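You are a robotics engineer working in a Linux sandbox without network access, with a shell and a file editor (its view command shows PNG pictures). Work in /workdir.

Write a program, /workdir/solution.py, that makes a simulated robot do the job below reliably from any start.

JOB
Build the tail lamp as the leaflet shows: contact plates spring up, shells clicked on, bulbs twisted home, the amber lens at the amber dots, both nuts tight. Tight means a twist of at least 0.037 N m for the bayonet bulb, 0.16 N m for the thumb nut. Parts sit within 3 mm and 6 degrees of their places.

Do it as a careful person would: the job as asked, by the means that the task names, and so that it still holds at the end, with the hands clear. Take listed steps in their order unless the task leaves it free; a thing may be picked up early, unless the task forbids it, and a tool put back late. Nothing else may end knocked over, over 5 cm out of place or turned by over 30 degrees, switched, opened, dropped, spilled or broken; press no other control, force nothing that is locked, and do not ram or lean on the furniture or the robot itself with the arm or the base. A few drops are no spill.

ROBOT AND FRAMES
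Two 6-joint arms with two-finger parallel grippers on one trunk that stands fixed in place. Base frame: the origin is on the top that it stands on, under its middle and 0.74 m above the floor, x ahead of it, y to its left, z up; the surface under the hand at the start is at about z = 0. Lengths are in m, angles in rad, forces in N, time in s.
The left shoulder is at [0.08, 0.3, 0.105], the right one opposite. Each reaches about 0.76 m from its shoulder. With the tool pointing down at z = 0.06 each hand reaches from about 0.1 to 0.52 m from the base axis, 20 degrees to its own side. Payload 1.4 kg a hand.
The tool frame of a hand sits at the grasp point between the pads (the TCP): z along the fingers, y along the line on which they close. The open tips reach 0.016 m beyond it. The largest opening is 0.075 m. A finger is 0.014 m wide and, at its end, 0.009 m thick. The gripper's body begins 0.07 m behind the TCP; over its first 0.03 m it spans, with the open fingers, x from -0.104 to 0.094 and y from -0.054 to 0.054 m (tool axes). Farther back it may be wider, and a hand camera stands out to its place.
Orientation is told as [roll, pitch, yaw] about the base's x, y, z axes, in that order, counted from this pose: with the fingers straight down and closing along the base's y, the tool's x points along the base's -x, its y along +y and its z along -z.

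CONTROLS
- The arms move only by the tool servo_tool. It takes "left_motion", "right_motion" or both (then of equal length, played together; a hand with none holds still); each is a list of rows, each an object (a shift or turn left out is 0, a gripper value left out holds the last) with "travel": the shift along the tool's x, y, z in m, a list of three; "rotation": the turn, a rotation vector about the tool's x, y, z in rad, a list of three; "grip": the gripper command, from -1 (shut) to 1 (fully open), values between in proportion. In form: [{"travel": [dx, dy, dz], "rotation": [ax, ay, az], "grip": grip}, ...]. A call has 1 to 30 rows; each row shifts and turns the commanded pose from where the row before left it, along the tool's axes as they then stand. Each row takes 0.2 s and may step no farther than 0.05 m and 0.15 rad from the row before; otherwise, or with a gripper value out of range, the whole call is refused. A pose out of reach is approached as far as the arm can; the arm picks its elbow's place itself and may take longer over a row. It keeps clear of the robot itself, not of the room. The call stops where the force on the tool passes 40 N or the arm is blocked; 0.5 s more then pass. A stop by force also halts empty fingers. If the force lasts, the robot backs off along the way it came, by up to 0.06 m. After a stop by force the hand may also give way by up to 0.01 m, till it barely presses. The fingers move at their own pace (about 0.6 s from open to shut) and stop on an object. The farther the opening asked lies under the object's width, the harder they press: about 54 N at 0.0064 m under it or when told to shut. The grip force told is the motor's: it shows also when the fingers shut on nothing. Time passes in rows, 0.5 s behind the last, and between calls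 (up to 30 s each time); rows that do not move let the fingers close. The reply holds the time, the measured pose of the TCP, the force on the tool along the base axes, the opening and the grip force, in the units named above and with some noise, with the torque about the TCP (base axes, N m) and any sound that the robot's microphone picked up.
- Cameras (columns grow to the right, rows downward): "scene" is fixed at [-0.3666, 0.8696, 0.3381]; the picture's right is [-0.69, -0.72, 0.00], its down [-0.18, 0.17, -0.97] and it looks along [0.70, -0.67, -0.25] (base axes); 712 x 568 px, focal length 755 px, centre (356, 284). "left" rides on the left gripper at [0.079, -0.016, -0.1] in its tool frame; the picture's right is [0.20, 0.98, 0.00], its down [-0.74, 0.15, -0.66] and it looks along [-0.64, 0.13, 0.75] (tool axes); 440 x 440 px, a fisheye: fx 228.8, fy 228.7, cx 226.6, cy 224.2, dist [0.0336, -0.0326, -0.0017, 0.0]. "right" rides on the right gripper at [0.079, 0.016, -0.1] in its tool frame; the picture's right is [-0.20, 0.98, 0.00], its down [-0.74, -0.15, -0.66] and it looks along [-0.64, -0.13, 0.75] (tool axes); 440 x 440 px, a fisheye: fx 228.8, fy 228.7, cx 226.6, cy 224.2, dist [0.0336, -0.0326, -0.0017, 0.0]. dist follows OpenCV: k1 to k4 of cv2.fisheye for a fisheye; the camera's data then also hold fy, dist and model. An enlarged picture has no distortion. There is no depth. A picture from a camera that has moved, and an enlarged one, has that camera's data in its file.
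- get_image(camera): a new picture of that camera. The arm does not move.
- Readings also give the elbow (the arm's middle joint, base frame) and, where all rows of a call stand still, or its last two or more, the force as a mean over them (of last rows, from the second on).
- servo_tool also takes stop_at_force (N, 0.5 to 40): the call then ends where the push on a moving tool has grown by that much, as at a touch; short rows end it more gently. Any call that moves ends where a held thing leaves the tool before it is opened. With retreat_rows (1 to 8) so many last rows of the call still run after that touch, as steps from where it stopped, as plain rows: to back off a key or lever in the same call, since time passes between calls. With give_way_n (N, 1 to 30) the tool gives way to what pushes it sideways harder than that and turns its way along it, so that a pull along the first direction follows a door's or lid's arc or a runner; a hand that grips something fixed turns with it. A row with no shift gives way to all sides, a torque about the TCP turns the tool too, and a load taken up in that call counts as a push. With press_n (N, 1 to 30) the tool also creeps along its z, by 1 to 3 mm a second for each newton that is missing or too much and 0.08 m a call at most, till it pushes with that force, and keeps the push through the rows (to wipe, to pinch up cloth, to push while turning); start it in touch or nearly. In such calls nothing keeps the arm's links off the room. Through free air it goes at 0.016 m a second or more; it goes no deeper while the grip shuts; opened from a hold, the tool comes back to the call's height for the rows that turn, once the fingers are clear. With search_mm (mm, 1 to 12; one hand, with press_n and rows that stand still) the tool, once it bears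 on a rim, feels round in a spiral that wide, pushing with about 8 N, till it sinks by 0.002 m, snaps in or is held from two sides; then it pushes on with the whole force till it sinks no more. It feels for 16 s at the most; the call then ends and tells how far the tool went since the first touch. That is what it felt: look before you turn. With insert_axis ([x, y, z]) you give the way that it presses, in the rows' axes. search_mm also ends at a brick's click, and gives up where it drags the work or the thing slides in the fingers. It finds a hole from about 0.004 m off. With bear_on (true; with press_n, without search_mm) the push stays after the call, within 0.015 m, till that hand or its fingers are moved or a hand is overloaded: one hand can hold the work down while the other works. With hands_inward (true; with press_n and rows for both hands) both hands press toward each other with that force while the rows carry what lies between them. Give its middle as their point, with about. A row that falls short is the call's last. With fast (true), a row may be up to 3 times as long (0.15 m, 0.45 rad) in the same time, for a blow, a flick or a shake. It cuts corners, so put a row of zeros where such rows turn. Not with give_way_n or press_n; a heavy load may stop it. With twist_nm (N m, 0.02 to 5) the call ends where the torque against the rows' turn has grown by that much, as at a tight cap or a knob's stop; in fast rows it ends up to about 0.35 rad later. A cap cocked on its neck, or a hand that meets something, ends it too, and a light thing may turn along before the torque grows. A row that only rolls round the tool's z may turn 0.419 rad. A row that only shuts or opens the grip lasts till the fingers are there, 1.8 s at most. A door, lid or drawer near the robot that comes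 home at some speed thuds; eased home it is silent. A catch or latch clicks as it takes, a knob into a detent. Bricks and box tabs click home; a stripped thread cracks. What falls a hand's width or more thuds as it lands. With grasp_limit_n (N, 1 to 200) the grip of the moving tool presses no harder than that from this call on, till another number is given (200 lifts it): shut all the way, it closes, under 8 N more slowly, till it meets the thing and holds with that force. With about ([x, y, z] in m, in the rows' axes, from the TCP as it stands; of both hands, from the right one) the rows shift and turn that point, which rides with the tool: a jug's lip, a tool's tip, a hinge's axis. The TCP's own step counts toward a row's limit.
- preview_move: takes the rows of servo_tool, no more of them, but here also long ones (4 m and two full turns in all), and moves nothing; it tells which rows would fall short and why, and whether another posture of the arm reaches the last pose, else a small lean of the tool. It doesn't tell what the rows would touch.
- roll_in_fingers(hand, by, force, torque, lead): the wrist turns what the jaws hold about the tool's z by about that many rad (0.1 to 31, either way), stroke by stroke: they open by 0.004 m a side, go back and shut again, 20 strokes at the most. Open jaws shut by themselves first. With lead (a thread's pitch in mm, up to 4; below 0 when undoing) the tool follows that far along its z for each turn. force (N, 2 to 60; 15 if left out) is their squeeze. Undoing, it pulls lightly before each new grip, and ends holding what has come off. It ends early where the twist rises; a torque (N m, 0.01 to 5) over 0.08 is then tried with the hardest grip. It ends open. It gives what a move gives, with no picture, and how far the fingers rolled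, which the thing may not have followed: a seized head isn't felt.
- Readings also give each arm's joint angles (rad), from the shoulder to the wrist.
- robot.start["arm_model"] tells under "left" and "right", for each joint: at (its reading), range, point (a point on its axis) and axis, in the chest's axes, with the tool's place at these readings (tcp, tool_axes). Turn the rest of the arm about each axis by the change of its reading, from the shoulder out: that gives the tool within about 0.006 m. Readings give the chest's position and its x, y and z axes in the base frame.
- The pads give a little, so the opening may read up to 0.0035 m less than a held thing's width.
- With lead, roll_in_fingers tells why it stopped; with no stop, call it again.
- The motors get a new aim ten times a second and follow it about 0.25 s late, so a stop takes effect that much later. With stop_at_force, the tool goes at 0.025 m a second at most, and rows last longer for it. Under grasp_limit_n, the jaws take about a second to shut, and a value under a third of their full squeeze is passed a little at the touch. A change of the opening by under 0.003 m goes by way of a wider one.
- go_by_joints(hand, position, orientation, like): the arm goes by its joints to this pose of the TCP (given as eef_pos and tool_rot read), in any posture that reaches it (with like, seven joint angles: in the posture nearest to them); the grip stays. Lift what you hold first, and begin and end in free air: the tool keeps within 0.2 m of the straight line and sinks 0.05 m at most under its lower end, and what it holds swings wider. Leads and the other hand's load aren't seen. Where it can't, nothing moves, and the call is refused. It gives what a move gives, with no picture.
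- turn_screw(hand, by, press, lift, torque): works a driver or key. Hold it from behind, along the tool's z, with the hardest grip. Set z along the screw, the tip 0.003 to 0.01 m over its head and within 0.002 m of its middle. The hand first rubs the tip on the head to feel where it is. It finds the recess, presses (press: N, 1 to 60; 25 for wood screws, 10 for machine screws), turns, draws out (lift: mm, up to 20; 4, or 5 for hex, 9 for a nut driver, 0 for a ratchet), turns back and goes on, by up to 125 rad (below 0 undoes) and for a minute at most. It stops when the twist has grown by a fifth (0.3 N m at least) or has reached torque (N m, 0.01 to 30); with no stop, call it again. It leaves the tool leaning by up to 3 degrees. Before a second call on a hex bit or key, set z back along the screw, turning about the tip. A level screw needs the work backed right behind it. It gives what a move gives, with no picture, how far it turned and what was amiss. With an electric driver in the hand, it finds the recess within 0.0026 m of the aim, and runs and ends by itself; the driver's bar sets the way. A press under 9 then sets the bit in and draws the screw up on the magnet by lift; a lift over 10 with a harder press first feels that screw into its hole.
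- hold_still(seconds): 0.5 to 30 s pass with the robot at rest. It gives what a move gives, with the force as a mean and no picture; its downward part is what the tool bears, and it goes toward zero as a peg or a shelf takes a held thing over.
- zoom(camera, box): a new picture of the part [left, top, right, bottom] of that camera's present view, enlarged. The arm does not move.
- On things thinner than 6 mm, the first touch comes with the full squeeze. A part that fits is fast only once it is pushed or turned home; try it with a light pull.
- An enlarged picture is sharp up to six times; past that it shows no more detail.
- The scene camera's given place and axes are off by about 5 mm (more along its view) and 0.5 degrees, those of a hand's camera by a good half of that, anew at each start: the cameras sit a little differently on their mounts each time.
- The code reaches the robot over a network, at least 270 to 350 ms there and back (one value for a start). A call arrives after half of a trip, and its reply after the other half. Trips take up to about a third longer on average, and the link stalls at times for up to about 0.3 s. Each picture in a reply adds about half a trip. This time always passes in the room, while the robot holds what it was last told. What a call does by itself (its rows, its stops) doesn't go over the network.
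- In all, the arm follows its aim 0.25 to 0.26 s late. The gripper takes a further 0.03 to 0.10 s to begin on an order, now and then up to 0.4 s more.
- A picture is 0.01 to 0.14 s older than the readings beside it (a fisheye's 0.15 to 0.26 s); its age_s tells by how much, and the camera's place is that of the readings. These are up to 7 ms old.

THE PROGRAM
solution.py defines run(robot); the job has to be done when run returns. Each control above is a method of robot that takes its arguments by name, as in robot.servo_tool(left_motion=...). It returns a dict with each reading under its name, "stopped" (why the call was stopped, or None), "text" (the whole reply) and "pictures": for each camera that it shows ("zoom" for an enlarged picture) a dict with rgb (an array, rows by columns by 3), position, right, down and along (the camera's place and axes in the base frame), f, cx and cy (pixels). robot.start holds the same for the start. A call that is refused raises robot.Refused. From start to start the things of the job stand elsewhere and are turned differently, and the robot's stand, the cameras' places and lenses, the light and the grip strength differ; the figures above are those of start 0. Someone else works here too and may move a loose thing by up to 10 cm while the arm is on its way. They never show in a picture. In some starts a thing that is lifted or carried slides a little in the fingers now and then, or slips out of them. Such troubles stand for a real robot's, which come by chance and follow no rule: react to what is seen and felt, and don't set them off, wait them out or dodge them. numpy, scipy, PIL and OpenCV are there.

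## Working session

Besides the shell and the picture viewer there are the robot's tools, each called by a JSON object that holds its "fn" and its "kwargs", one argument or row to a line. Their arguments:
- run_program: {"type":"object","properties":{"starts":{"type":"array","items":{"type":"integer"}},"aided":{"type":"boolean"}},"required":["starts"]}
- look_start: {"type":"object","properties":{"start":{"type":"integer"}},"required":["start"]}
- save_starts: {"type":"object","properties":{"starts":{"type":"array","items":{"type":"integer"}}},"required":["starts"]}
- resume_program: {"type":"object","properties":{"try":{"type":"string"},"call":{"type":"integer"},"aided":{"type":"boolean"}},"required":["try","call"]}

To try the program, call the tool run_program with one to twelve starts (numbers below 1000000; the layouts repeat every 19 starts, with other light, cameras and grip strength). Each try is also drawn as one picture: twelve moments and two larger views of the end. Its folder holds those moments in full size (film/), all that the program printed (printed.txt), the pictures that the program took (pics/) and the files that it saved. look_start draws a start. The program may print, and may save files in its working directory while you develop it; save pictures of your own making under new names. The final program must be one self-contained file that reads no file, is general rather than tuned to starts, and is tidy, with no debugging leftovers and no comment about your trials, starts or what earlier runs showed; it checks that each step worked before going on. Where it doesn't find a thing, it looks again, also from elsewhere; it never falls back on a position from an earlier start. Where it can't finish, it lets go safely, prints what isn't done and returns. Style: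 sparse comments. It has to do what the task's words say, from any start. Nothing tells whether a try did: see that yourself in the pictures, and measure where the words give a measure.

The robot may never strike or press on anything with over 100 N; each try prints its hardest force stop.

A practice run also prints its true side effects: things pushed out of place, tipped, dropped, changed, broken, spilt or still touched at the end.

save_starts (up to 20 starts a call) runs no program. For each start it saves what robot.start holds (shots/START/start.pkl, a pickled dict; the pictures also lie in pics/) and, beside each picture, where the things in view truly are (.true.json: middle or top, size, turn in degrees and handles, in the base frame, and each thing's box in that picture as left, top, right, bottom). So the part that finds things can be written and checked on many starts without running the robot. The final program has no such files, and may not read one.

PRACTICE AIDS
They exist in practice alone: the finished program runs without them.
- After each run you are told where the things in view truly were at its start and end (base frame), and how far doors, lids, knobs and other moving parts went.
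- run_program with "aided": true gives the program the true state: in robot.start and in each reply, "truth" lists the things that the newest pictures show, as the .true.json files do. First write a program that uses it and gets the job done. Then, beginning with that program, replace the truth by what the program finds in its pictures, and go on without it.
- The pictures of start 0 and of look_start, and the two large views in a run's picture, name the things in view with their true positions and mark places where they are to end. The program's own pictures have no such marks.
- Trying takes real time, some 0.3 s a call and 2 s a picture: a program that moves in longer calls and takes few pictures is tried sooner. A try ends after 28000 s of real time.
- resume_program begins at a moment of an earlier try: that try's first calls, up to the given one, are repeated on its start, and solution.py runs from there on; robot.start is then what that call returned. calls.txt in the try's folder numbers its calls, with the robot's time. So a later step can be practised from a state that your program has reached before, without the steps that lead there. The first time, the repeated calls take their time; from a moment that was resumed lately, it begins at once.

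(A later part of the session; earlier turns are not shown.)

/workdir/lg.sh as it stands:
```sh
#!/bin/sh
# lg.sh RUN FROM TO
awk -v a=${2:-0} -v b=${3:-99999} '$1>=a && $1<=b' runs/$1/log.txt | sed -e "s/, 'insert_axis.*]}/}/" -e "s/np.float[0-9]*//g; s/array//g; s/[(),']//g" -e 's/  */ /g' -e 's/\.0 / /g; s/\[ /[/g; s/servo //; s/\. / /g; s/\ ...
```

```bash
cd /workdir && cat src/n_job.py src/h_plan.py src/i_cell.py
```

```text
# ---------------------------------------------------------------- the job

def empty_places(cell, kind):
    return [y for y in kind.places if not any(thing.kind is kind and thing.seat == y for thing in cell.things)]


def choose(cell, kind):
    """The next part and its place: the farthest place and the nearest part, but others after a setback."""
    empty = empty_places(cell, kind)
    alike = sorted((thing for thing in cell.things if thing.seat is None and thing.kind.shade == kind.shade
                    and (thing.kind is kind or not thing.sure)), key=lambda thing: (thing.kind is not kind, -thing.votes))
    if not alike:
        return None, None
    loose = [thing for thing in alike[:len(empty)] if thing.kind is alike[0].kind and thing.votes >= 0.5 * alike[0].votes]
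    for thing, y in itertools.product(loose, empty):
        if norm(flat(thing.middle - cell.seat(kind, y).p)) < 0.03:
            return thing, y
    empty.sort(key=lambda y: -norm(cell.seat(kind, y).p - np.mean([thing.middle for thing in loose], 0)))
    thing = min(loose, key=lambda thing: norm(thing.middle - cell.seat(kind, empty[0]).p) - 0.1 * thing.sure
                + thing.setbacks // 2)
    return thing, empty[thing.setbacks // 2 % len(empty)]


def find_move(cell, thing, seat):
    """Plans the next move. With none, what is in the way is looked at, and later less room is asked for."""
    room = cell.room(thing)
    spots = cell.spots(room, thing)
    for _ in range(1 + min(thing.setbacks, 5)):
        move = plan(cell.arms, room, thing, seat, spots)
        if np.isfinite(move.cost):
            return move
        room.field += 2.5 * MM
    thing.sure = False
    for other in cell.things[:]:
        near = min(norm(flat(other.middle - place)) for place in (thing.middle, seat.p)) < 0.08
        if near and other is not thing and not other.sure and not cell.is_spurious(other):
            examine(cell, other)
    raise Failed(f"the {thing.kind.name} cannot be reached")


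def advance(cell, thing, y):
    """Takes a part across the table toward its place, or fits it."""
    lowest, seat = thing.points[:, 2].min(), cell.seat(thing.kind, y)
    origin = thing.pose = thing.pose.shifted(-EZ * lowest * (lowest < 4 * MM))
    partly_in, move = thing.partly_in(seat), find_move(cell, thing, seat)
    try:
        take(cell, thing, move, not partly_in)
        if move.final:
            FITTERS.get(thing.model, Fitter)(move, y).run(partly_in)
        else:
            put_down(move.arm, move.goal)
    except Failed:
        recover(cell, thing, move, origin, seat)
        raise


def work_on(cell, kind):
    thing, y = choose(cell, kind)
    if thing is None:
        return survey(cell)
    try:
        return advance(cell, thing, y) if thing.sure else examine(cell, thing)
    except Failed:
        thing.setbacks += 1
        raise


def build(cell):
    """Works on the first step of the leaflet that is not done, till all are or one has used up its tries."""
    tries, trouble = Counter(), None
    while kind := next((kind for kind in KINDS if empty_places(cell, kind)), None):
        tries[kind.name] += 1
        if tries[kind.name] > 10 + 10 * len(kind.places):
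            raise trouble or Failed(f"no {kind.name} could be fitted")
        try:
            work_on(cell, kind)
        except Failed as error:
            trouble = error


def run(robot):
    cell = Cell(robot)
    try:
        for arm in cell.arms:
            arm.sight_fingers(arm.view(robot.start["pictures"][arm.hand]))
        survey(cell, first=True)
        build(cell)
    except Failed as error:
        print("Stopped:", error)
    for arm in cell.arms:
        if not arm.parked:
            with contextlib.suppress(Failed):
                cell.park(arm)
    undone = [f"{len(empty_places(cell, kind))} x {kind.name}" for kind in KINDS if empty_places(cell, kind)]
    print("Not done: " + ", ".join(undone) if undone else "The tail lamp is built.")
# ---------------------------------------------------------------- planning

class Room:
    """Distances to all that stands on the table, below zero inside it, from a map of heights.
    Tall things are mapped least exactly, so distances to them count a third."""
    CELL, LEVEL, CORNER, SHAPE = 3 * MM, 5 * MM, np.array([-0.15, -0.96]), (640, 320)

    def __init__(self, heights):
        layers, blocked, above = [], None, np.float32(1)
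        for level in np.arange(0, 0.15, self.LEVEL):
            free = np.uint8(heights <= level + MM)
            if blocked is None or (free != blocked).any():
                outside, inside = (cv2.distanceTransform(mask, cv2.DIST_L2, 5) for mask in (free, 1 - free))
                blocked, distance = free, (outside - np.maximum(inside - 1, 0)) * self.CELL
            above = np.minimum(distance, np.maximum(above, 0) + self.LEVEL)
            layers.append(above)
        tall = cv2.distanceTransform(np.uint8(heights < 0.133), cv2.DIST_L2, 5) * self.CELL
        self.field = np.minimum(np.array(layers) - self.CELL / 2, tall / 3)
        self.near = cv2.dilate(heights, np.ones((29, 29)))

    @classmethod
    def cells(cls, points):
        return (points[..., :2] - cls.CORNER) / cls.CELL

    @classmethod
    def index(cls, points):
        i = np.clip(np.nan_to_num(np.round(cls.cells(points))), 0, np.array(cls.SHAPE[::-1]) - 1).astype(int)
        return i[..., 1], i[..., 0]

    @classmethod
    def under(cls, corners):
        mask = np.zeros(cls.SHAPE, np.uint8)
        return cv2.fillConvexPoly(mask, cv2.convexHull(np.int32(np.round(cls.cells(corners) * 8))), 1, shift=3) > 0

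    @classmethod
    def add(cls, heights, corners):
        np.maximum(heights, corners[:, 2].max(), out=heights, where=cls.under(corners))

    def gaps(self, points):
        level = np.clip(np.nan_to_num(points[..., 2]) / self.LEVEL, 0, len(self.field) - 1).astype(int)
        return self.field[(level, *self.index(points))]

    def wrist_gaps(self, link, q):
        """How far the wrist's motors are above what stands near them."""
        _, _, points, axes = link.chain(q)
        motors = np.stack([points[..., 3, :], points[..., 4, :], points[..., 4, :] + 0.06 * axes[..., 4, :]], -2)
        return (motors[..., 2] - 0.045 - self.near[self.index(motors)]).min(-1)


def strain(arm, room, tools, opening, lift, berth=2 * MM):
    """The costs of tool poses that are reached from lift above: infinite where out of reach or in something's way."""
    cost = np.full(tools.p.shape[:-1], np.inf)
    corners = hull(opening)
    tips = corners[:, 2] > 0
    floor = tools.R[..., 2, :] @ corners.T + tools.p[..., 2:] - 5 * MM * ~tips
    left = (floor.min(-1) > 0) & (tools.z[..., 2] < -0.4) & (norm(flat(tools.p) - arm.link.base * [1, -1, 1]) > 0.2)
    low, high = (arm.joints(tools.R[left], tools.p[left] + EZ * up) for up in (0, lift))
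    margin = np.minimum(arm.link.margin(low), arm.link.margin(high))
    reached = margin > 2 * DEG
    left[left], q, margin = reached, low[reached], margin[reached]
    own = np.minimum(arm.link.elbow_room(q, opening), arm.link.elbow_room(high[reached], opening))
    points = corners @ tools.R[left].transpose(0, 2, 1) + tools.p[left][:, None]
    gap = np.minimum(room.gaps(points) - berth * ~tips, np.where(tips, own[:, None], floor[left] + 3 * MM)).min(1)
    cost[left] = (3 * np.exp(-margin / (4 * DEG)) + 4 * np.exp(-gap / (4 * MM)) + 0.05 * q[:, 5] ** 2
                  + np.where((gap > 1 * MM) & (room.wrist_gaps(arm.link, q) > 0), 0, np.inf))
    return cost


def opened(grasp, slack=10 * MM):
    return min(grasp.width + slack, OPENING)


def best_pick(arm, room, thing, grasp):
    """The cheapest way to take a thing with one of a grasp's spins: cost, tool pose in its frame, and opening."""
    spins = turns(grasp.spins if thing.upright else min(grasp.spins, 2)) @ grasp.pose
    tools = thing.pose @ spins
    doubts = sum(3 * np.exp(((tools.R * R).sum((1, 2)) - 3) / 0.15) for hand, R in thing.tried if hand == arm.hand)
    options = []
    for slack, extra in ((22 * MM, 0), (11 * MM, 0.7)):
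        costs = strain(arm, room, tools, opened(grasp, slack), 0.02) + extra + doubts
        options.append((costs.min(), spins[np.argmin(costs)], opened(grasp, slack)))
    return min(options, key=lambda option: option[0])


def longest_stroke(arm, room, seat, kind):
    """For turning a part clockwise on its seat: the cost, the part's pose to begin at and the angle."""
    goals, grasp = seat @ turns(48)[::-1], kind.grasps[0]
    tools = goals @ grasp.pose
    costs = strain(arm, room, tools, grasp.width, 0.016, -3 * MM)
    costs[angle(tools.R[..., 0], flat(seat.p - arm.belief.lamp().p)) < kind.twist.aside] = np.inf
    count, start = max((np.argmin(np.roll(costs < 5, -start)), start) for start in range(48))
    stroke = min(count - 1, 26) * 2 * np.pi / 48
    return (costs[start] / 3 + (2 / stroke) ** 2 if stroke > 0.5 else np.inf), goals[start], stroke


def best_end(arm, room, kind, seat, grasp):
    """The cheapest way to hold a part on its seat: the cost, the part's pose and how far it can be turned from there."""
    if kind.twist and grasp is kind.grasps[0]:
        return longest_stroke(arm, room, seat, kind)
    if kind.twist or not any(grasp is other for other in kind.grasps):
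        return np.inf, seat, 0.0
    goals = seat @ turns(2 if kind is FRAME else 24)
    costs = strain(arm, room, goals @ grasp.pose, opened(grasp), kind.fitting.halts[0] - kind.fitting.rest - 4 * MM)
    return costs.min(), goals[np.argmin(costs)], 0.0


def ways_to_lie(thing):
    """Poses to let a thing go in, each with the number of the pose it comes to rest in and a cost."""
    def way(R, end, cost=0.0, fall=0):
        return resting(thing.model, R).shifted(EZ * fall * MM), end, cost
    ways = [way(np.eye(3), 0)]
    if not thing.upright:
        heading = unit(flat(thing.pose.R[:, 1 if abs(thing.pose.R[2, 1]) < 0.7 else 0]))
        ways.append(way(np.array([heading, np.cross(EZ, heading), EZ]) @ thing.pose.R, 1))
        if thing.kind is CONTACT:
            ways += [way(rot(axis * k * a * DEG), 0, (a / 45) ** 4 + fall / 4, fall) for axis in (EX, EY) for k in (-1, 1)
                     for a, fall in ((20, 0), (45, 0), (54, 0), (62, 0), (54, 8), (60, 14))]
        elif thing.pose.z[2] < -0.7:
            ways += [way(rot(EY * thing.kind.lying * DEG), 2, fall / 4, fall) for fall in (0, 10)]
    poses, ends, costs = zip(*ways)
    return stack(poses), np.array(ends), np.array(costs)


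# hold: the tool's pose in the part's frame; goal: the part's pose when it is let go, on its seat if final.
Move = namedtuple("Move", "cost arm grasp hold opening goal stroke final")


def plan_in_place(arms, room, thing, seat):
    """The move that takes hold of a part that is partly in, as it has to be held on its seat."""
    moves = []
    for arm, grasp in itertools.product(arms, thing.kind.grasps):
        cost, goal, stroke = best_end(arm, room, thing.kind, seat, grasp)
        moves.append(Move(cost + grasp.cost, arm, grasp, grasp.pose, opened(grasp), goal, stroke, True))
    move = min(moves, key=lambda move: move.cost)
    thing.pose = Pose(turn_onto(EZ, thing.pose.z) @ move.goal.R, thing.pose.p)
    return move


def plan(arms, room, thing, seat, spots):
    """The first move of the cheapest way to the seat; on the way the part may be put down at some of the spots."""
    kind = thing.kind
    if thing.partly_in(seat):
        return plan_in_place(arms, room, thing, seat)
    options = [(arm, grasp) for arm in arms for grasp in kind.grasps + ([] if thing.upright else kind.side_grasps)]
    picks = [best_pick(arm, room, thing, grasp) for arm, grasp in options]
    ends = [best_end(arm, room, kind, seat, grasp) for arm, grasp in options]
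    own = np.array([grasp.cost for _, grasp in options])
    to_take, to_end = np.array([pick[0] for pick in picks]) + own, np.array([end[0] for end in ends])

    def move(i, cost, goal, stroke, final):
        (arm, grasp), (_, hold, opening) = options[i], picks[i]
        return Move(to_take[i] + cost, arm, grasp, hold, opening, goal @ grasp.pose @ hold.inv, stroke, final)
    best = np.argmin(to_take + to_end)
    direct = move(best, *ends[best], True)
    if direct.cost < 5 or len(spots) == 0:
        return direct

    ways, lands, extra = ways_to_lie(thing)
    places = stack([Pose(p=spot) for spot in spots])[:, None] @ turns(18) @ ways[:, None, None]
    handling = np.array([strain(arm, room, places @ grasp.pose, opened(grasp), 0.02) for arm, grasp in options])
    detour = 4 + 3 * (norm(spots - thing.middle) + norm(spots - seat.p) - norm(thing.middle - seat.p))
    to_go = to_end
    for _ in range(3):
        onward = (handling + (own + to_go)[:, None, None, None]).min(0)
        if kind.lying:
            level = np.abs(ways.z[:, 2]) > 0.9
            onward[level] = onward[level].min(-1, keepdims=True)
        total = (handling + onward[lands] + extra[:, None, None] + detour[:, None]).reshape(len(options), -1)
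        to_go = np.minimum(to_end, total.min(1))
    best = np.argmin(to_take + total.min(1))
    goal = places[np.unravel_index(np.argmin(total[best]), places.p.shape[:-1])]
    return min(direct, move(best, total[best].min(), goal, 0.0, False), key=lambda option: option.cost)
# ---------------------------------------------------------------- the robot and its table

GROUND = np.dstack([Room.CORNER + np.dstack(np.meshgrid(*map(np.arange, Room.SHAPE[::-1]))) * Room.CELL, np.zeros(Room.SHAPE)])


class Cell:
    def __init__(self, robot):
        start = robot.start
        links = {hand: Linkage(start["arm_model"][hand], np.array(start["chest position"])) for hand in HANDS}
        mounts = {hand: read_pose(start, hand).inv @ View(start["pictures"][hand]).told for hand in HANDS}
        self.robot, self.belief, self.things, self.sounds = robot, Calibration(links, mounts), [], []
        self.arms = [Arm(self, hand, start) for hand in HANDS]
        self.fixtures, self.bare = np.zeros(Room.SHAPE, np.float32), np.zeros(Room.SHAPE, bool)
        self.robot_parts = [spokes(16) * 0.065 + EZ * 0.04, spokes(16) * 0.04 + EZ]
        for link in links.values():
            self.robot_parts += [link.base + spokes(16) * 0.045 + EZ * 0.13, link.base + block((-42, -106, 0), (42, 106, 28))]

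    def call(self, name, **arguments):
        try:
            reply = getattr(self.robot, name)(**arguments)
        except self.robot.Refused as refusal:
            raise Failed(f"a call was refused: {refusal}") from refusal
        self.sounds += re.findall(r"\b(snap|pop|crack)\b", " ".join(re.findall(r"heard: (.*)", reply["text"])))
        for arm in self.arms:
            arm.update(reply)
        return reply

    def span(self):
        """The range of y that the arms keep to: their own places and the work round the jig."""
        return min(self.belief.lamp().p[1] - 0.62, -0.45), max(self.belief.lamp().p[1] + 0.65, 0.45)

    def is_spurious(self, thing):
        """Whether a thing was seldom seen and the job has no part of its colour left over for it."""
        alike = [other for other in self.things if other.kind.shade == thing.kind.shade and other.votes > thing.votes]
        return thing.votes < 0.5 and len(alike) >= sum(len(kind.places) for kind in KINDS if kind.shade == thing.kind.shade)

    def room(self, without=None):
        heights, lamp = self.fixtures.copy(), self.belief.lamp()
        if without is not None:
            heights[Room.under(without.middle + spokes(12) * min(without.model.radius + 6 * MM, 0.04)) & (heights < 0.02)] = 0
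        low, high = self.span()
        heights[(GROUND[..., 1] < low) | (GROUND[..., 1] > high + 0.1)] = 1
        solids = [lamp(block((-52, -165, 0), (52, 165, 8))), lamp(block((-29, -140, 0), (29, 140, 15.5)))]
        solids += [lamp(block((-3, y - 3, 0), (3, y + 3, 37))) for y in STUDS]
        for thing in self.things:
            if thing is not without and not self.is_spurious(thing):
                solids += [thing.pose(solid) for solid in thing.model.solids()]
        for corners in solids + self.robot_parts:
            Room.add(heights, corners)
        return Room(heights)

    def seat(self, kind, y):
        return self.belief.lamp() @ Pose(p=[0, y * MM, kind.fitting.rest])

    def spots(self, room, thing):
        """Free places on the table where a part can be put down, spread out from it to the lamp and beyond."""
        if thing.kind is FRAME:
            return np.zeros((0, 3))
        free = np.minimum(cv2.distanceTransform(np.uint8(self.bare), cv2.DIST_L2, 5) * Room.CELL, room.field[0])
        reach = np.min([norm(GROUND - arm.link.base) for arm in self.arms], 0)
        worth = np.minimum(free - thing.model.radius, 0.045) * (reach > 0.19) * (reach < 0.5) * (GROUND[..., 0] > 0.12)
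        worth -= 0.03 * np.minimum(norm(GROUND - thing.middle), norm(GROUND - self.belief.lamp().p)) * (worth > 0)
        spots = []
        while worth.max() > 0.012 and len(spots) < (40 if thing.upright else 14):
            spots.append(GROUND.reshape(-1, 3)[worth.argmax()])
            worth[norm(GROUND - spots[-1]) < (0.04 if thing.upright else 0.08)] = 0
        return np.array(spots).reshape(-1, 3)

    def viewpoint(self, target, distance, used=()):
        """An arm and a pose with a clear view of a point, from another side than the camera places used."""
        room, choices = self.room(), []
        for arm in self.arms:
            out = unit(flat(target - arm.link.base))
            tools, costs = [], []
            for turn, lean, ahead in itertools.product(range(-105, 106, 35), range(-20, 61, 10), (0.0, 0.4)):
                R = rot(EZ * np.arctan2(out[1], out[0])) @ rot(-EY * lean * DEG) @ rot(EZ * turn * DEG) @ TOOL_DOWN
                tool = Pose(R, target - R @ unit([0.2 - ahead, 0, 1]) * distance)
                sight = target - tool(self.belief.mounts[arm.hand].p)
                repeat = sum(4 * np.exp(-(angle(sight, target - place) / 0.5) ** 2) for place in used)
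                tools.append(tool)
                costs.append(((angle(sight, -EZ) - 0.55) / 0.3) ** 2 + (turn / 90) ** 2 + ahead + repeat
                             + 100 * max(0.08 - tool.p[2], 0) + 3 * norm(flat(target - arm.link.base)) + 0.3 * arm.parked)
            costs = costs + strain(arm, room, stack(tools), OPENING, 0)
            choices.append((costs.min(), arm, tools[np.argmin(costs)]))
        cost, arm, tool = min(choices, key=lambda choice: choice[0])
        if np.isinf(cost):
            raise Failed("a place cannot be looked at")
        return arm, tool

    def park(self, arm):
        """Folds an arm up, swung as far from the other one as there is room."""
        side, (low, high) = np.sign(arm.link.base[1]), self.span()
        room = min(arm.link.base[1] - low if side < 0 else high - arm.link.base[1], 0.4)
        swing = np.arcsin(np.clip((room - 0.1) / 0.3, 0, 0.95))
        arm.travel(self.belief.tool(arm.hand, np.r_[side * swing, np.radians([-10, 99, 90, 0, 0])]), OPENING)
        arm.parked = True

    def engage(self, arm):
        """Makes way for an arm."""
        for other in self.arms:
            if other is not arm and not other.parked:
                self.park(other)
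        arm.parked = False
```

{"fn": "run_program", "kwargs": {
  "starts": [47,48,43,40,53,54,50,51,52,55,56,39],
  "aided": true
}}

```text
start 47: the program ran to its end; ended at 2641 s after 1090 calls; force stops 0; side effects: none; picture: runs/035_start47/film.png
truly, at the start (base frame, m): bulb contact plate middle [0.129, 0.181, 0.012], turned 23.0 degrees; bulb contact plate middle [0.21, 0.212, 0.007], turned 45.0 degrees; bulb contact plate middle [0.159, 0.018, 0.012], turned 70.0 degrees; amber lens middle [0.392, 0.191, 0.031], turned -174.0 degrees; red lens middle [0.476, 0.328, 0.031], turned -81.0 degrees; white lens middle [0.394, 0.282, 0.031], turned 122.0 degrees; bezel middle [0.465, -0.411, 0.017], turned -75.0 degrees; socket shell middle [0.221, 0.38, 0.017], turned 165.0 degrees; bayonet bulb middle [0.203, -0.287, 0.019], turned -71.0 degrees; socket shell middle [0.273, 0.196, 0.017], turned -151.0 degrees; socket shell middle [0.237, 0.083, 0.017], turned 104.0 degrees; bayonet bulb middle [0.33, -0.401, 0.019], turned 166.0 degrees; thumb nut middle [0.263, -0.256, 0.008], turned 92.0 degrees; thumb nut middle [0.354, -0.496, 0.008], turned 30.0 degrees; bezel rest middle [0.465, -0.411, 0.007], turned -75.0 degrees; bulb block middle [0.26, -0.375, 0.009], turned -90.0 degrees
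truly, at the end (base frame, m): amber lens middle [0.361, -0.035, 0.047], turned 162.0 degrees; red lens middle [0.361, -0.101, 0.047], turned -169.0 degrees; white lens middle [0.361, -0.166, 0.047], turned 101.0 degrees; bezel middle [0.362, -0.101, 0.026], turned 90.0 degrees; thumb nut middle [0.361, 0.024, 0.036], turned -130.0 degrees; thumb nut middle [0.36, -0.226, 0.036], turned 63.0 degrees; bulb block middle [0.26, -0.375, 0.009], turned -90.0 degrees; plate board middle [0.151, 0.095, 0.009], turned -78.0 degrees; bezel rest middle [0.465, -0.411, 0.007], turned -75.0 degrees; taped lens carton middle [0.645, 0.4, 0.065], turned -87.0 degrees
The tail lamp is built.

start 48: the program ran to its end; ended at 1727 s after 730 calls; force stops 0; side effects: tail board tipped; picture: runs/035_start48/film.png
truly, at the start (base frame, m): bulb contact plate middle [0.218, 0.486, 0.007], turned -141.0 degrees; bulb contact plate middle [0.193, 0.389, 0.012], turned 158.0 degrees; bulb contact plate middle [0.133, 0.267, 0.017], turned -66.0 degrees; amber lens middle [0.473, 0.27, 0.031], turned 59.0 degrees; red lens middle [0.474, 0.567, 0.031], turned 97.0 degrees; white lens middle [0.575, 0.405, 0.031], turned -66.0 degrees; bezel middle [0.434, -0.237, 0.017], turned -100.0 degrees; socket shell middle [0.243, 0.382, 0.017], turned -98.0 degrees; bayonet bulb middle [0.19, 0.02, 0.019], turned -152.0 degrees; socket shell middle [0.332, 0.463, 0.017], turned 31.0 degrees; bayonet bulb middle [0.189, -0.129, 0.019], turned -172.0 degrees; socket shell middle [0.363, 0.335, 0.017], turned -72.0 degrees; bayonet bulb middle [0.303, -0.275, 0.019], turned -149.0 degrees; thumb nut middle [0.235, -0.064, 0.008], turned -119.0 degrees; thumb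 nut middle [0.312, -0.183, 0.008], turned 19.0 degrees; bezel rest middle [0.434, -0.237, 0.007], turned -100.0 degrees
truly, at the end (base frame, m): amber lens middle [0.36, 0.166, 0.047], turned 54.0 degrees; red lens middle [0.361, 0.1, 0.047], turned 6.0 degrees; white lens middle [0.361, 0.033, 0.047], turned 170.0 degrees; bezel middle [0.36, 0.099, 0.026], turned -90.0 degrees; thumb nut middle [0.361, 0.224, 0.036], turned 37.0 degrees; thumb nut middle [0.36, -0.026, 0.036], turned -5.0 degrees; plate board middle [0.177, 0.317, 0.009], turned -72.0 degrees; bulb block middle [0.26, -0.175, 0.009], turned -90.0 degrees; bezel rest middle [0.435, -0.237, 0.007], turned -100.0 degrees; taped shell carton middle [0.655, -0.42, 0.043], turned -95.0 degrees
The tail lamp is built.

start 43: the program ran to its end; ended at 2012 s after 825 calls; force stops 0; side effects: none; picture: runs/035_start43/film.png
truly, at the start (base frame, m): bulb contact plate middle [0.191, 0.348, 0.025], turned -69.0 degrees; bulb contact plate middle [0.207, 0.41, 0.007], turned -20.0 degrees; bulb contact plate middle [0.246, 0.286, 0.005], turned 160.0 degrees; amber lens middle [0.473, 0.315, 0.031], turned 140.0 degrees; red lens middle [0.598, 0.416, 0.031], turned -177.0 degrees; white lens middle [0.281, 0.415, 0.031], turned -10.0 degrees; bezel middle [0.476, -0.149, 0.017], turned -91.0 degrees; socket shell middle [0.468, 0.465, 0.017], turned 135.0 degrees; bayonet bulb middle [0.074, -0.058, 0.019], turned -13.0 degrees; socket shell middle [0.374, 0.376, 0.017], turned 94.0 degrees; bayonet bulb middle [0.211, -0.055, 0.019], turned -6.0 degrees; socket shell middle [0.334, 0.309, 0.017], turned 37.0 degrees; bayonet bulb middle [0.182, -0.191, 0.019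], turned 66.0 degrees; thumb nut middle [0.257, 0.009, 0.008], turned -126.0 degrees; thumb nut middle [0.404, -0.174, 0.008], turned -163.0 degrees; bezel rest middle [0.476, -0.149, 0.007], turned -91.0 degrees
truly, at the end (base frame, m): amber lens middle [0.36, 0.165, 0.047], turned 97.0 degrees; red lens middle [0.36, 0.099, 0.047], turned 122.0 degrees; white lens middle [0.359, 0.033, 0.047], turned -136.0 degrees; bezel middle [0.36, 0.1, 0.026], turned -91.0 degrees; thumb nut middle [0.361, 0.225, 0.036], turned 32.0 degrees; thumb nut middle [0.359, -0.025, 0.036], turned 157.0 degrees; plate board middle [0.196, 0.3, 0.009], turned -84.0 degrees; bulb block middle [0.26, -0.175, 0.009], turned -90.0 degrees; bezel rest middle [0.475, -0.149, 0.007], turned -91.0 degrees; taped shell carton middle [0.655, -0.42, 0.043], turned -95.0 degrees
The tail lamp is built.

start 40: the program ran to its end; ended at 1831 s after 742 calls; force stops 0; side effects: none; picture: runs/035_start40/film.png
truly, at the start (base frame, m): bulb contact plate middle [0.161, 0.04, 0.007], turned 96.0 degrees; bulb contact plate middle [0.157, -0.033, 0.025], turned -130.0 degrees; bulb contact plate middle [0.25, -0.104, 0.007], turned 55.0 degrees; amber lens middle [0.44, -0.09, 0.031], turned 47.0 degrees; red lens middle [0.444, 0.18, 0.031], turned -174.0 degrees; white lens middle [0.586, 0.008, 0.031], turned -113.0 degrees; bezel middle [0.479, -0.64, 0.017], turned -96.0 degrees; socket shell middle [0.292, -0.035, 0.017], turned 1.0 degrees; bayonet bulb middle [0.186, -0.418, 0.019], turned 14.0 degrees; socket shell middle [0.372, 0.0, 0.017], turned -95.0 degrees; bayonet bulb middle [0.143, -0.504, 0.019], turned -91.0 degrees; socket shell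 middle [0.24, -0.197, 0.017], turned 46.0 degrees; bayonet bulb middle [0.315, -0.584, 0.019], turned 60.0 degrees; thumb nut middle [0.239, -0.425, 0.008], turned -136.0 degrees; thumb nut middle [0.386, -0.603, 0.008], turned -16.0 degrees; bulb block middle [0.26, -0.575, 0.009], turned -90.0 degrees
truly, at the end (base frame, m): amber lens middle [0.361, -0.234, 0.047], turned -16.0 degrees; red lens middle [0.36, -0.3, 0.047], turned -174.0 degrees; white lens middle [0.36, -0.366, 0.047], turned 156.0 degrees; bezel middle [0.36, -0.299, 0.026], turned -90.0 degrees; thumb nut middle [0.361, -0.175, 0.036], turned 17.0 degrees; thumb nut middle [0.359, -0.425, 0.036], turned -82.0 degrees; bulb block middle [0.26, -0.575, 0.009], turned -90.0 degrees; tail lamp back middle [0.36, -0.3, 0.022], turned -90.0 degrees; plate board middle [0.157, -0.033, 0.009], turned -60.0 degrees; bezel rest middle [0.479, -0.64, 0.007], turned -96.0 degrees; taped lens carton middle [0.645, 0.2, 0.065], turned -87.0 degrees
The tail lamp is built.

start 53: the program ran to its end; ended at 1719 s after 731 calls; force stops 0; side effects: none; picture: runs/035_start53/film.png
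truly, at the start (base frame, m): bulb contact plate middle [0.161, 0.442, 0.007], turned 119.0 degrees; bulb contact plate middle [0.194, 0.331, 0.025], turned -166.0 degrees; bulb contact plate middle [0.167, 0.244, 0.007], turned -20.0 degrees; amber lens middle [0.482, 0.285, 0.031], turned 103.0 degrees; red lens middle [0.371, 0.597, 0.031], turned -73.0 degrees; white lens middle [0.439, 0.441, 0.031], turned 36.0 degrees; bezel middle [0.429, -0.258, 0.017], turned -93.0 degrees; socket shell middle [0.285, 0.516, 0.017], turned 144.0 degrees; bayonet bulb middle [0.158, -0.168, 0.019], turned 161.0 degrees; socket shell middle [0.441, 0.363, 0.017], turned -129.0 degrees; bayonet bulb middle [0.259, -0.129, 0.019], turned -96.0 degrees; socket shell middle [0.348, 0.314, 0.017], turned -5.0 degrees; bayonet bulb middle [0.266, -0.231, 0.019], turned -123.0 degrees; thumb nut middle [0.179, -0.051, 0.008], turned 82.0 degrees; thumb nut middle [0.243, -0.309, 0.008], turned -125.0 degrees; bezel rest middle [0.429, -0.258, 0.007], turned -93.0 degrees
truly, at the end (base frame, m): amber lens middle [0.36, 0.166, 0.047], turned 89.0 degrees; red lens middle [0.36, 0.1, 0.047], turned 152.0 degrees; white lens middle [0.36, 0.034, 0.047], turned -69.0 degrees; bezel middle [0.36, 0.1, 0.026], turned -90.0 degrees; thumb nut middle [0.361, 0.225, 0.036], turned -61.0 degrees; thumb nut middle [0.359, -0.025, 0.036], turned -119.0 degrees; plate board middle [0.194, 0.331, 0.009], turned -96.0 degrees; bezel rest middle [0.429, -0.258, 0.007], turned -93.0 degrees; bulb block middle [0.234, -0.12, 0.009], turned -93.0 degrees; taped shell carton middle [0.655, -0.42, 0.043], turned -95.0 degrees; tail lamp back middle [0.36, 0.1, 0.022], turned -90.0 degrees
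The tail lamp is built.

start 54: the program ran to its end; ended at 1688 s after 706 calls; force stops 0; side effects: none; picture: runs/035_start54/film.png
truly, at the start (base frame, m): bulb contact plate middle [0.107, 0.52, 0.007], turned -84.0 degrees; bulb contact plate middle [0.151, 0.423, 0.022], turned -13.0 degrees; bulb contact plate middle [0.16, 0.367, 0.007], turned -149.0 degrees; amber lens middle [0.467, 0.261, 0.031], turned -123.0 degrees; red lens middle [0.484, 0.6, 0.031], turned -145.0 degrees; white lens middle [0.473, 0.47, 0.031], turned 122.0 degrees; bezel middle [0.485, -0.095, 0.017], turned -90.0 degrees; socket shell middle [0.329, 0.62, 0.017], turned 49.0 degrees; bayonet bulb middle [0.232, 0.057, 0.019], turned 79.0 degrees; socket shell middle [0.302, 0.492, 0.017], turned 153.0 degrees; bayonet bulb middle [0.195, -0.038, 0.019], turned -159.0 degrees; socket shell middle [0.229, 0.415, 0.017], turned 152.0 degrees; bayonet bulb middle [0.135, -0.048, 0.019], turned -30.0 degrees; thumb nut middle [0.337, -0.006, 0.008], turned -140.0 degrees; thumb nut middle [0.377, -0.126, 0.008], turned -51.0 degrees; plate board middle [0.119, 0.445, 0.009], turned -52.0 degrees
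truly, at the end (base frame, m): amber lens middle [0.36, 0.266, 0.047], turned -94.0 degrees; red lens middle [0.36, 0.2, 0.047], turned 143.0 degrees; white lens middle [0.359, 0.135, 0.047], turned -56.0 degrees; bezel middle [0.36, 0.2, 0.026], turned -90.0 degrees; thumb nut middle [0.361, 0.326, 0.036], turned 39.0 degrees; thumb nut middle [0.359, 0.076, 0.036], turned -96.0 degrees; plate board middle [0.119, 0.445, 0.009], turned -52.0 degrees; bulb block middle [0.26, -0.075, 0.009], turned -90.0 degrees; bezel rest middle [0.485, -0.095, 0.007], turned -90.0 degrees; tail lamp back middle [0.36, 0.201, 0.022], turned -90.0 degrees; taped shell carton middle [0.655, -0.32, 0.043], turned -95.0 degrees
The tail lamp is built.

start 50: the program ran to its end; ended at 1740 s after 707 calls; force stops 0; side effects: none; picture: runs/035_start50/film.png
truly, at the start (base frame, m): bulb contact plate middle [0.31, 0.156, 0.007], turned -74.0 degrees; bulb contact plate middle [0.204, 0.115, 0.007], turned -71.0 degrees; bulb contact plate middle [0.247, -0.059, 0.007], turned 132.0 degrees; amber lens middle [0.478, -0.062, 0.031], turned 63.0 degrees; red lens middle [0.491, 0.249, 0.031], turned 111.0 degrees; white lens middle [0.459, 0.03, 0.031], turned -15.0 degrees; bezel middle [0.493, -0.535, 0.017], turned -90.0 degrees; socket shell middle [0.372, 0.262, 0.017], turned 43.0 degrees; bayonet bulb middle [0.224, -0.294, 0.019], turned -67.0 degrees; socket shell middle [0.372, 0.146, 0.017], turned 67.0 degrees; bayonet bulb middle [0.236, -0.445, 0.024], turned 94.0 degrees; socket shell middle [0.378, 0.035, 0.017], turned 118.0 degrees; bayonet bulb middle [0.076, -0.471, 0.019], turned 151.0 degrees; thumb nut middle [0.404, -0.409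, 0.008], turned -3.0 degrees; thumb nut middle [0.313, -0.481, 0.008], turned -180.0 degrees; tail lamp back middle [0.36, -0.2, 0.022], turned -90.0 degrees
truly, at the end (base frame, m): amber lens middle [0.36, -0.134, 0.047], turned 62.0 degrees; red lens middle [0.36, -0.2, 0.047], turned 54.0 degrees; white lens middle [0.36, -0.266, 0.047], turned 86.0 degrees; bezel middle [0.359, -0.201, 0.026], turned 90.0 degrees; bayonet bulb middle [0.36, -0.266, 0.053], turned -68.0 degrees; thumb nut middle [0.361, -0.075, 0.036], turned -156.0 degrees; thumb nut middle [0.36, -0.325, 0.036], turned -137.0 degrees; bulb block middle [0.237, -0.445, 0.009], turned -86.0 degrees; tail lamp back middle [0.36, -0.2, 0.022], turned -90.0 degrees; plate board middle [0.193, -0.026, 0.009], turned -68.0 degrees; bezel rest middle [0.494, -0.534, 0.007], turned -90.0 degrees; taped lens carton middle [0.645, 0.3, 0.065], turned -87.0 degrees
The tail lamp is built.

start 51: the program ran to its end; ended at 1576 s after 655 calls; force stops 0; side effects: none; picture: runs/035_start51/film.png
truly, at the start (base frame, m): bulb contact plate middle [0.167, 0.046, 0.007], turned 2.0 degrees; bulb contact plate middle [0.186, 0.003, 0.007], turned -86.0 degrees; bulb contact plate middle [0.195, -0.076, 0.007], turned 170.0 degrees; amber lens middle [0.458, -0.097, 0.031], turned -1.0 degrees; red lens middle [0.446, 0.08, 0.031], turned 173.0 degrees; white lens middle [0.55, 0.007, 0.031], turned 58.0 degrees; bezel middle [0.431, -0.652, 0.017], turned -89.0 degrees; socket shell middle [0.408, -0.018, 0.017], turned 12.0 degrees; bayonet bulb middle [0.277, -0.527, 0.019], turned 169.0 degrees; socket shell middle [0.215, -0.176, 0.017], turned 66.0 degrees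; bayonet bulb middle [0.172, -0.442, 0.024], turned 114.0 degrees; socket shell middle [0.215, -0.281, 0.017], turned 0.0 degrees; bayonet bulb middle [0.211, -0.663, 0.019], turned -58.0 degrees; thumb nut middle [0.33, -0.512, 0.008], turned -160.0 degrees; thumb nut middle [0.283, -0.631, 0.008], turned -77.0 degrees; tail lamp back middle [0.36, -0.3, 0.022], turned -90.0 degrees
truly, at the end (base frame, m): amber lens middle [0.36, -0.233, 0.047], turned -25.0 degrees; red lens middle [0.36, -0.3, 0.047], turned -146.0 degrees; white lens middle [0.359, -0.365, 0.047], turned 74.0 degrees; bezel middle [0.359, -0.299, 0.026], turned 90.0 degrees; thumb nut middle [0.361, -0.174, 0.036], turned 4.0 degrees; thumb nut middle [0.359, -0.424, 0.036], turned -44.0 degrees; bulb block middle [0.173, -0.444, 0.009], turned -66.0 degrees; tail lamp back middle [0.36, -0.299, 0.022], turned -90.0 degrees; plate board middle [0.26, -0.01, 0.009], turned -90.0 degrees; bezel rest middle [0.432, -0.652, 0.007], turned -89.0 degrees; taped lens carton middle [0.645, 0.2, 0.065], turned -87.0 degrees
The tail lamp is built.

start 52: the program ran to its end; ended at 1698 s after 704 calls; force stops 0; side effects: none; picture: runs/035_start52/film.png
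truly, at the start (base frame, m): bulb contact plate middle [0.15, 0.106, 0.007], turned 177.0 degrees; bulb contact plate middle [0.248, 0.078, 0.007], turned -115.0 degrees; bulb contact plate middle [0.224, -0.068, 0.007], turned 79.0 degrees; amber lens middle [0.479, 0.007, 0.031], turned -18.0 degrees; red lens middle [0.474, 0.198, 0.031], turned 90.0 degrees; white lens middle [0.455, 0.121, 0.031], turned -98.0 degrees; bezel middle [0.449, -0.548, 0.017], turned -92.0 degrees; socket shell middle [0.274, 0.205, 0.017], turned 83.0 degrees; bayonet bulb middle [0.217, -0.358, 0.019], turned 172.0 degrees; socket shell middle [0.376, 0.102, 0.017], turned -19.0 degrees; bayonet bulb middle [0.108, -0.447, 0.019], turned -57.0 degrees; socket shell middle [0.405, 0.021, 0.017], turned 90.0 degrees; bayonet bulb middle [0.292, -0.628, 0.019], turned 105.0 degrees; thumb nut middle [0.481, -0.275, 0.008], turned -117.0 degrees; thumb nut middle [0.368, -0.501, 0.008], turned -169.0 degrees; tail lamp back middle [0.36, -0.2, 0.022], turned -90.0 degrees
truly, at the end (base frame, m): amber lens middle [0.361, -0.133, 0.047], turned -14.0 degrees; red lens middle [0.36, -0.199, 0.047], turned 45.0 degrees; white lens middle [0.36, -0.266, 0.047], turned -57.0 degrees; bezel middle [0.36, -0.2, 0.026], turned -90.0 degrees; thumb nut middle [0.361, -0.074, 0.036], turned 151.0 degrees; thumb nut middle [0.36, -0.324, 0.036], turned -135.0 degrees; bulb block middle [0.26, -0.475, 0.009], turned -90.0 degrees; plate board middle [0.201, 0.099, 0.009], turned -60.0 degrees; bezel rest middle [0.449, -0.548, 0.007], turned -92.0 degrees; tail lamp back middle [0.36, -0.199, 0.022], turned -90.0 degrees; taped lens carton middle [0.645, 0.3, 0.065], turned -87.0 degrees
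The tail lamp is built.

start 55: the program ran to its end; ended at 1542 s after 507 calls; force stops 2, the hardest at 52 N; side effects: none; picture: runs/035_start55/film.png
truly, at the start (base frame, m): bulb contact plate middle [0.156, 0.516, 0.007], turned -115.0 degrees; bulb contact plate middle [0.15, 0.454, 0.007], turned -29.0 degrees; bulb contact plate middle [0.172, 0.321, 0.007], turned 140.0 degrees; amber lens middle [0.404, 0.351, 0.031], turned -149.0 degrees; red lens middle [0.463, 0.621, 0.031], turned -110.0 degrees; white lens middle [0.41, 0.456, 0.031], turned 75.0 degrees; bezel middle [0.418, -0.094, 0.017], turned -93.0 degrees; socket shell middle [0.386, 0.548, 0.017], turned 74.0 degrees; bayonet bulb middle [0.248, -0.042, 0.009], turned -44.0 degrees; socket shell middle [0.3, 0.485, 0.017], turned 17.0 degrees; bayonet bulb middle [0.067, 0.054, 0.019], turned 155.0 degrees; socket shell middle [0.441, 0.224, 0.017], turned -161.0 degrees; bayonet bulb middle [0.212, -0.234, 0.019], turned -165.0 degrees; thumb nut middle [0.333, -0.06, 0.008], turned 170.0 degrees; thumb nut middle [0.317, -0.192, 0.008], turned 172.0 degrees; plate board middle [0.21, 0.44, 0.009], turned -90.0 degrees
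truly, at the end (base frame, m): bulb contact plate middle [0.31, 0.217, 0.027], turned 76.0 degrees; bulb contact plate middle [0.238, 0.145, 0.007], turned -157.0 degrees; amber lens middle [0.404, 0.351, 0.031], turned -149.0 degrees; red lens middle [0.454, 0.537, 0.031], turned -108.0 degrees; white lens middle [0.41, 0.456, 0.031], turned 75.0 degrees; bezel middle [0.417, -0.098, 0.017], turned -93.0 degrees; socket shell middle [0.31, 0.217, 0.033], turned -65.0 degrees; bayonet bulb middle [0.248, -0.042, 0.009], turned -44.0 degrees; socket shell middle [0.31, 0.085, 0.033], turned -74.0 degrees; bayonet bulb middle [0.067, 0.054, 0.019], turned 155.0 degrees; socket shell middle [0.446, 0.207, 0.018], turned -172.0 degrees; bayonet bulb middle [0.212, -0.234, 0.019], turned -165.0 degrees; thumb nut middle [0.333, -0.06, 0.008], turned 170.0 degrees; thumb nut middle [0.317, -0.192, 0.008], turned 172.0 degrees; plate board middle [0.21, 0.44, 0.009], turned -90.0 degrees; bulb block middle [0.21, -0.125, 0.009], turned -90.0 degrees
Stopped: the socket shell cannot be reached
Not done: 1 x socket shell, 3 x bulb, 1 x amber lens, 1 x red lens, 1 x white lens, 1 x bezel, 2 x thumb nut

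start 56: the program ran to its end; ended at 2220 s after 898 calls; force stops 0; side effects: none; picture: runs/035_start56/film.png
truly, at the start (base frame, m): bulb contact plate middle [0.314, 0.176, 0.007], turned 18.0 degrees; bulb contact plate middle [0.186, 0.119, 0.007], turned -69.0 degrees; bulb contact plate middle [0.258, -0.098, 0.013], turned -170.0 degrees; amber lens middle [0.464, 0.025, 0.031], turned 69.0 degrees; red lens middle [0.488, 0.193, 0.031], turned 175.0 degrees; white lens middle [0.423, 0.108, 0.031], turned 75.0 degrees; bezel middle [0.485, -0.495, 0.017], turned -90.0 degrees; socket shell middle [0.377, 0.215, 0.017], turned 96.0 degrees; bayonet bulb middle [0.174, -0.341, 0.019], turned -46.0 degrees; socket shell middle [0.333, 0.095, 0.017], turned 78.0 degrees; bayonet bulb middle [0.215, -0.328, 0.019], turned 97.0 degrees; socket shell middle [0.466, -0.063, 0.017], turned 99.0 degrees; bayonet bulb middle [0.126, -0.538, 0.019], turned 84.0 degrees; thumb nut middle [0.354, -0.472, 0.008], turned 17.0 degrees; thumb nut middle [0.407, -0.485, 0.008], turned 20.0 degrees; bulb block middle [0.26, -0.475, 0.009], turned -90.0 degrees
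truly, at the end (base frame, m): amber lens middle [0.36, -0.134, 0.047], turned 81.0 degrees; red lens middle [0.36, -0.2, 0.047], turned 116.0 degrees; white lens middle [0.359, -0.266, 0.047], turned 100.0 degrees; bezel middle [0.361, -0.201, 0.026], turned 90.0 degrees; bayonet bulb middle [0.36, -0.266, 0.053], turned -160.0 degrees; thumb nut middle [0.361, -0.075, 0.036], turned 164.0 degrees; thumb nut middle [0.359, -0.325, 0.036], turned 37.0 degrees; bulb block middle [0.26, -0.475, 0.009], turned -90.0 degrees; plate board middle [0.238, -0.005, 0.009], turned -82.0 degrees; tail lamp back middle [0.36, -0.2, 0.022], turned -90.0 degrees; bezel rest middle [0.486, -0.495, 0.007], turned -90.0 degrees; taped lens carton middle [0.645, 0.3, 0.065], turned -87.0 degrees
The tail lamp is built.

start 39: the program ran to its end; ended at 1774 s after 742 calls; force stops 0; side effects: none; picture: runs/035_start39/film.png
truly, at the start (base frame, m): bulb contact plate middle [0.246, 0.535, 0.007], turned 53.0 degrees; bulb contact plate middle [0.212, 0.342, 0.025], turned -166.0 degrees; bulb contact plate middle [0.24, 0.274, 0.011], turned 29.0 degrees; amber lens middle [0.476, 0.31, 0.031], turned 43.0 degrees; red lens middle [0.463, 0.518, 0.031], turned 96.0 degrees; white lens middle [0.416, 0.43, 0.031], turned 93.0 degrees; bezel middle [0.476, -0.098, 0.017], turned -93.0 degrees; socket shell middle [0.324, 0.563, 0.017], turned 69.0 degrees; bayonet bulb middle [0.218, -0.052, 0.019], turned -73.0 degrees; socket shell middle [0.282, 0.409, 0.017], turned 44.0 degrees; bayonet bulb middle [0.189, -0.172, 0.019], turned -13.0 degrees; socket shell middle [0.347, 0.363, 0.017], turned 100.0 degrees; bayonet bulb middle [0.354,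 -0.265, 0.019], turned 51.0 degrees; thumb nut middle [0.259, 0.015, 0.008], turned -108.0 degrees; thumb nut middle [0.337, -0.1, 0.008], turned 79.0 degrees; bezel rest middle [0.476, -0.098, 0.007], turned -93.0 degrees
truly, at the end (base frame, m): amber lens middle [0.361, 0.215, 0.047], turned 44.0 degrees; red lens middle [0.36, 0.149, 0.047], turned -68.0 degrees; white lens middle [0.36, 0.083, 0.047], turned -39.0 degrees; bezel middle [0.361, 0.15, 0.026], turned -90.0 degrees; thumb nut middle [0.361, 0.275, 0.036], turned 73.0 degrees; thumb nut middle [0.36, 0.025, 0.036], turned -126.0 degrees; plate board middle [0.212, 0.342, 0.009], turned -97.0 degrees; bulb block middle [0.26, -0.125, 0.009], turned -90.0 degrees; bezel rest middle [0.477, -0.098, 0.007], turned -93.0 degrees; tail lamp back middle [0.36, 0.15, 0.022], turned -90.0 degrees; taped shell carton middle [0.655, -0.37, 0.043], turned -95.0 degrees
The tail lamp is built.
```

```bash
cd /workdir; for s in 47 48 43 40 53 54 50 51 52 55 56 39; do echo "=== $s"; ./ev.sh 035_start$s 0 9999 | grep -E "FAILED|STUCK|MOVED|pop|thud|sits False|tight False|recover" | cut -c1-170; done; cat ev.sh q.sh
```

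```text
=== 47
90 >> STUCK contact_plate -66 l est [1.2 -4.4 22.2] tilt 7 true 0 -3 21 -59 7
124 >> MOVED plate board [0.154 0.101 0.009] [0.152 0.097 0.009] -80 -79.0
140 >> STUCK contact_plate 0 l est [-5.2 2.2 24.5] tilt 9 true -9 0 22 -75 12
164 >> STUCK contact_plate 0 l est [-11.9 -3.6 23.2] tilt 7 true -12 -4 21 -75 10
184 >> STUCK contact_plate 0 l est [-11.7 -2.2 23.3] tilt 8 true -12 -2 21 -75 11
184 FAILED in run the contact plate does not go into its place
184 ## recover
190 FAILED in put_down the left hand did not get where it was sent
196 FAILED in put_down the left hand did not get where it was sent
225 >> STUCK contact_plate 0 l est [1.2 1.7 25.7] tilt 4 true -2 0 21 -76 5
246 >> STUCK contact_plate 0 l est [-0.6 1 27.6] tilt 6 true -2 0 22 -76 8
269 >> STUCK contact_plate 0 l est [-0.6 2.5 28.4] tilt 4 true -2 0 21 -76 8
269 FAILED in run the contact plate does not go into its place
269 ## recover
274 FAILED in put_down the left hand did not get where it was sent
279 FAILED in put_down the left hand did not get where it was sent
285 FAILED in advance the contact plate cannot be reached
288 FAILED in advance the contact plate cannot be reached
444 FAILED in take the socket shell is not where it was
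444 ## recover
=== 48
48 FAILED in call a call was refused: it found no way there; nothing moved
50 FAILED in call a call was refused: it found no way there; nothing moved
50 FAILED in travel the left hand did not get where it was sent
62 >> MOVED plate board [0.153 0.336 0.009] [0.155 0.33 0.009] -97 -94.0
92 >> MOVED plate board [0.155 0.33 0.009] [0.177 0.317 0.009] -94 -72.0
=== 43
127 FAILED in call a call was refused: it found no way there; nothing moved
127 FAILED in take the left hand did not get where it was sent
127 ## recover
495 FAILED in advance the red lens cannot be reached
498 FAILED in advance the red lens cannot be reached
501 FAILED in advance the red lens cannot be reached
509 >> MOVED taped lens carton [0.645 0.6 0.065] [0.654 0.607 0.065] -87 -83.0
=== 40
=== 53
=== 54
680 FAILED in run the left hand did not get where it was sent
680 ## recover
=== 50
=== 51
=== 52
124 >> MOVED plate board [0.198 0.094 0.009] [0.201 0.099 0.009] -57 -60.0
=== 55
166 >> STUCK socket_shell -66 l est [6.7 2 17.6] tilt 13 true 1 0 15 163 5
184 >> STUCK socket_shell -66 l est [-5.5 1.3 24.4] tilt 3 true -5 3 23 166 3
201 >> STUCK socket_shell -66 l est [-3.8 2.5 23.4] tilt 2 true -4 2 22 166 3
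213 >> STUCK socket_shell -66 l est [-4.1 1.9 23.6] tilt 2 true -4 1 23 165 2
213 FAILED in run the socket shell does not go into its place
213 ## recover
217 FAILED in put_down the left hand did not get where it was sent
221 FAILED in put_down the left hand did not get where it was sent
231 FAILED in advance the socket shell cannot be reached
286 >> STUCK socket_shell 0 l est [-0.6 3 31.6] tilt 5 true 2 3 27 -50 13
301 >> STUCK socket_shell 0 l est [-2.4 -2.5 36.1] tilt 3 true -3 -2 36 -49 3
315 >> STUCK socket_shell 0 l est [-3.3 -3.9 35.7] tilt 3 true -3 -3 34 -50 4
328 >> STUCK socket_shell 0 l est [-4.3 -3.2 35.9] tilt 2 true -4 -2 36 -49 2
328 FAILED in run the socket shell does not go into its place
328 ## recover
367 FAILED in advance the socket shell cannot be reached
370 FAILED in advance the socket shell cannot be reached
373 FAILED in advance the socket shell cannot be reached
399 >> STUCK socket_shell 0 r est [17.4 -3.9 23.5] tilt 10 true 14 -2 21 -58 7
421 >> STUCK socket_shell 0 r est [1.9 0.1 21 ] tilt 9 true -3 4 19 -58 7
440 >> STUCK socket_shell 0 r est [-9.9 4.6 24.7] tilt 9 true -12 6 21 -60 8
461 >> STUCK socket_shell 0 r est [0.5 -2 19.9] tilt 6 true -2 0 18 -58 4
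461 FAILED in run the socket shell does not go into its place
461 ## recover
463 FAILED in put_down a pose is out of reach
465 FAILED in put_down a pose is out of reach
476 FAILED in advance the socket shell cannot be reached
479 FAILED in advance the socket shell cannot be reached
482 FAILED in advance the socket shell cannot be reached
485 FAILED in advance the socket shell cannot be reached
488 FAILED in advance the socket shell cannot be reached
491 FAILED in advance the socket shell cannot be reached
494 FAILED in advance the socket shell cannot be reached
497 FAILED in advance the socket shell cannot be reached
500 FAILED in advance the socket shell cannot be reached
503 FAILED in advance the socket shell cannot be reached
506 FAILED in advance the socket shell cannot be reached
=== 56
74 >> STUCK contact_plate -66 r est [8.5 -3.8 24.8] tilt 5 true 8 -3 23 -163 3
97 >> STUCK contact_plate -66 r est [2.6 -1.6 27.1] tilt 3 true 2 -2 24 -162 2
122 >> STUCK contact_plate -66 r est [-0.2 4.5 24.4] tilt 2 true 0 3 23 -162 3
122 FAILED in run the contact plate does not go into its place
122 ## recover
168 >> STUCK contact_plate -66 r est [3.9 -1.8 24.5] tilt 4 true 3 0 23 -163 6
190 >> STUCK contact_plate -66 r est [-1.4 -0.8 23.8] tilt 5 true -3 0 24 -165 6
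214 >> STUCK contact_plate -66 r est [4.6 -1.3 29.3] tilt 4 true 3 -1 26 -164 5
214 FAILED in run the contact plate does not go into its place
214 ## recover
266 FAILED in take the contact plate is not where it was
266 ## recover
=== 39
523 >> STUCK bezel 0 r est [0.7 2.2 55.2] tilt 4 true 0 2 48 -89 3 -1 66 16 1 0 0 16 0 0 -65 16 3
#!/bin/sh
# ev.sh RUN FROM TO : events only
W=${W:-170} ./lg.sh $1 $2 $3 | grep -E '>>|##|FAILED|STOPPED|recognised|heard|Error' | grep -vE "${X:->> look|>> LEFT}" | sed -e 's/toolx \[[^]]*\]//'
#!/bin/sh
# q.sh RUN FROM TO : log with one fit line per call
W=${W:-140} ./lg.sh $1 $2 $3 | grep -v "sync\|checkpoint" | awk '{k=$1 $2 $3; if(!($2=="fit" && k==last))print; last=k}'
```

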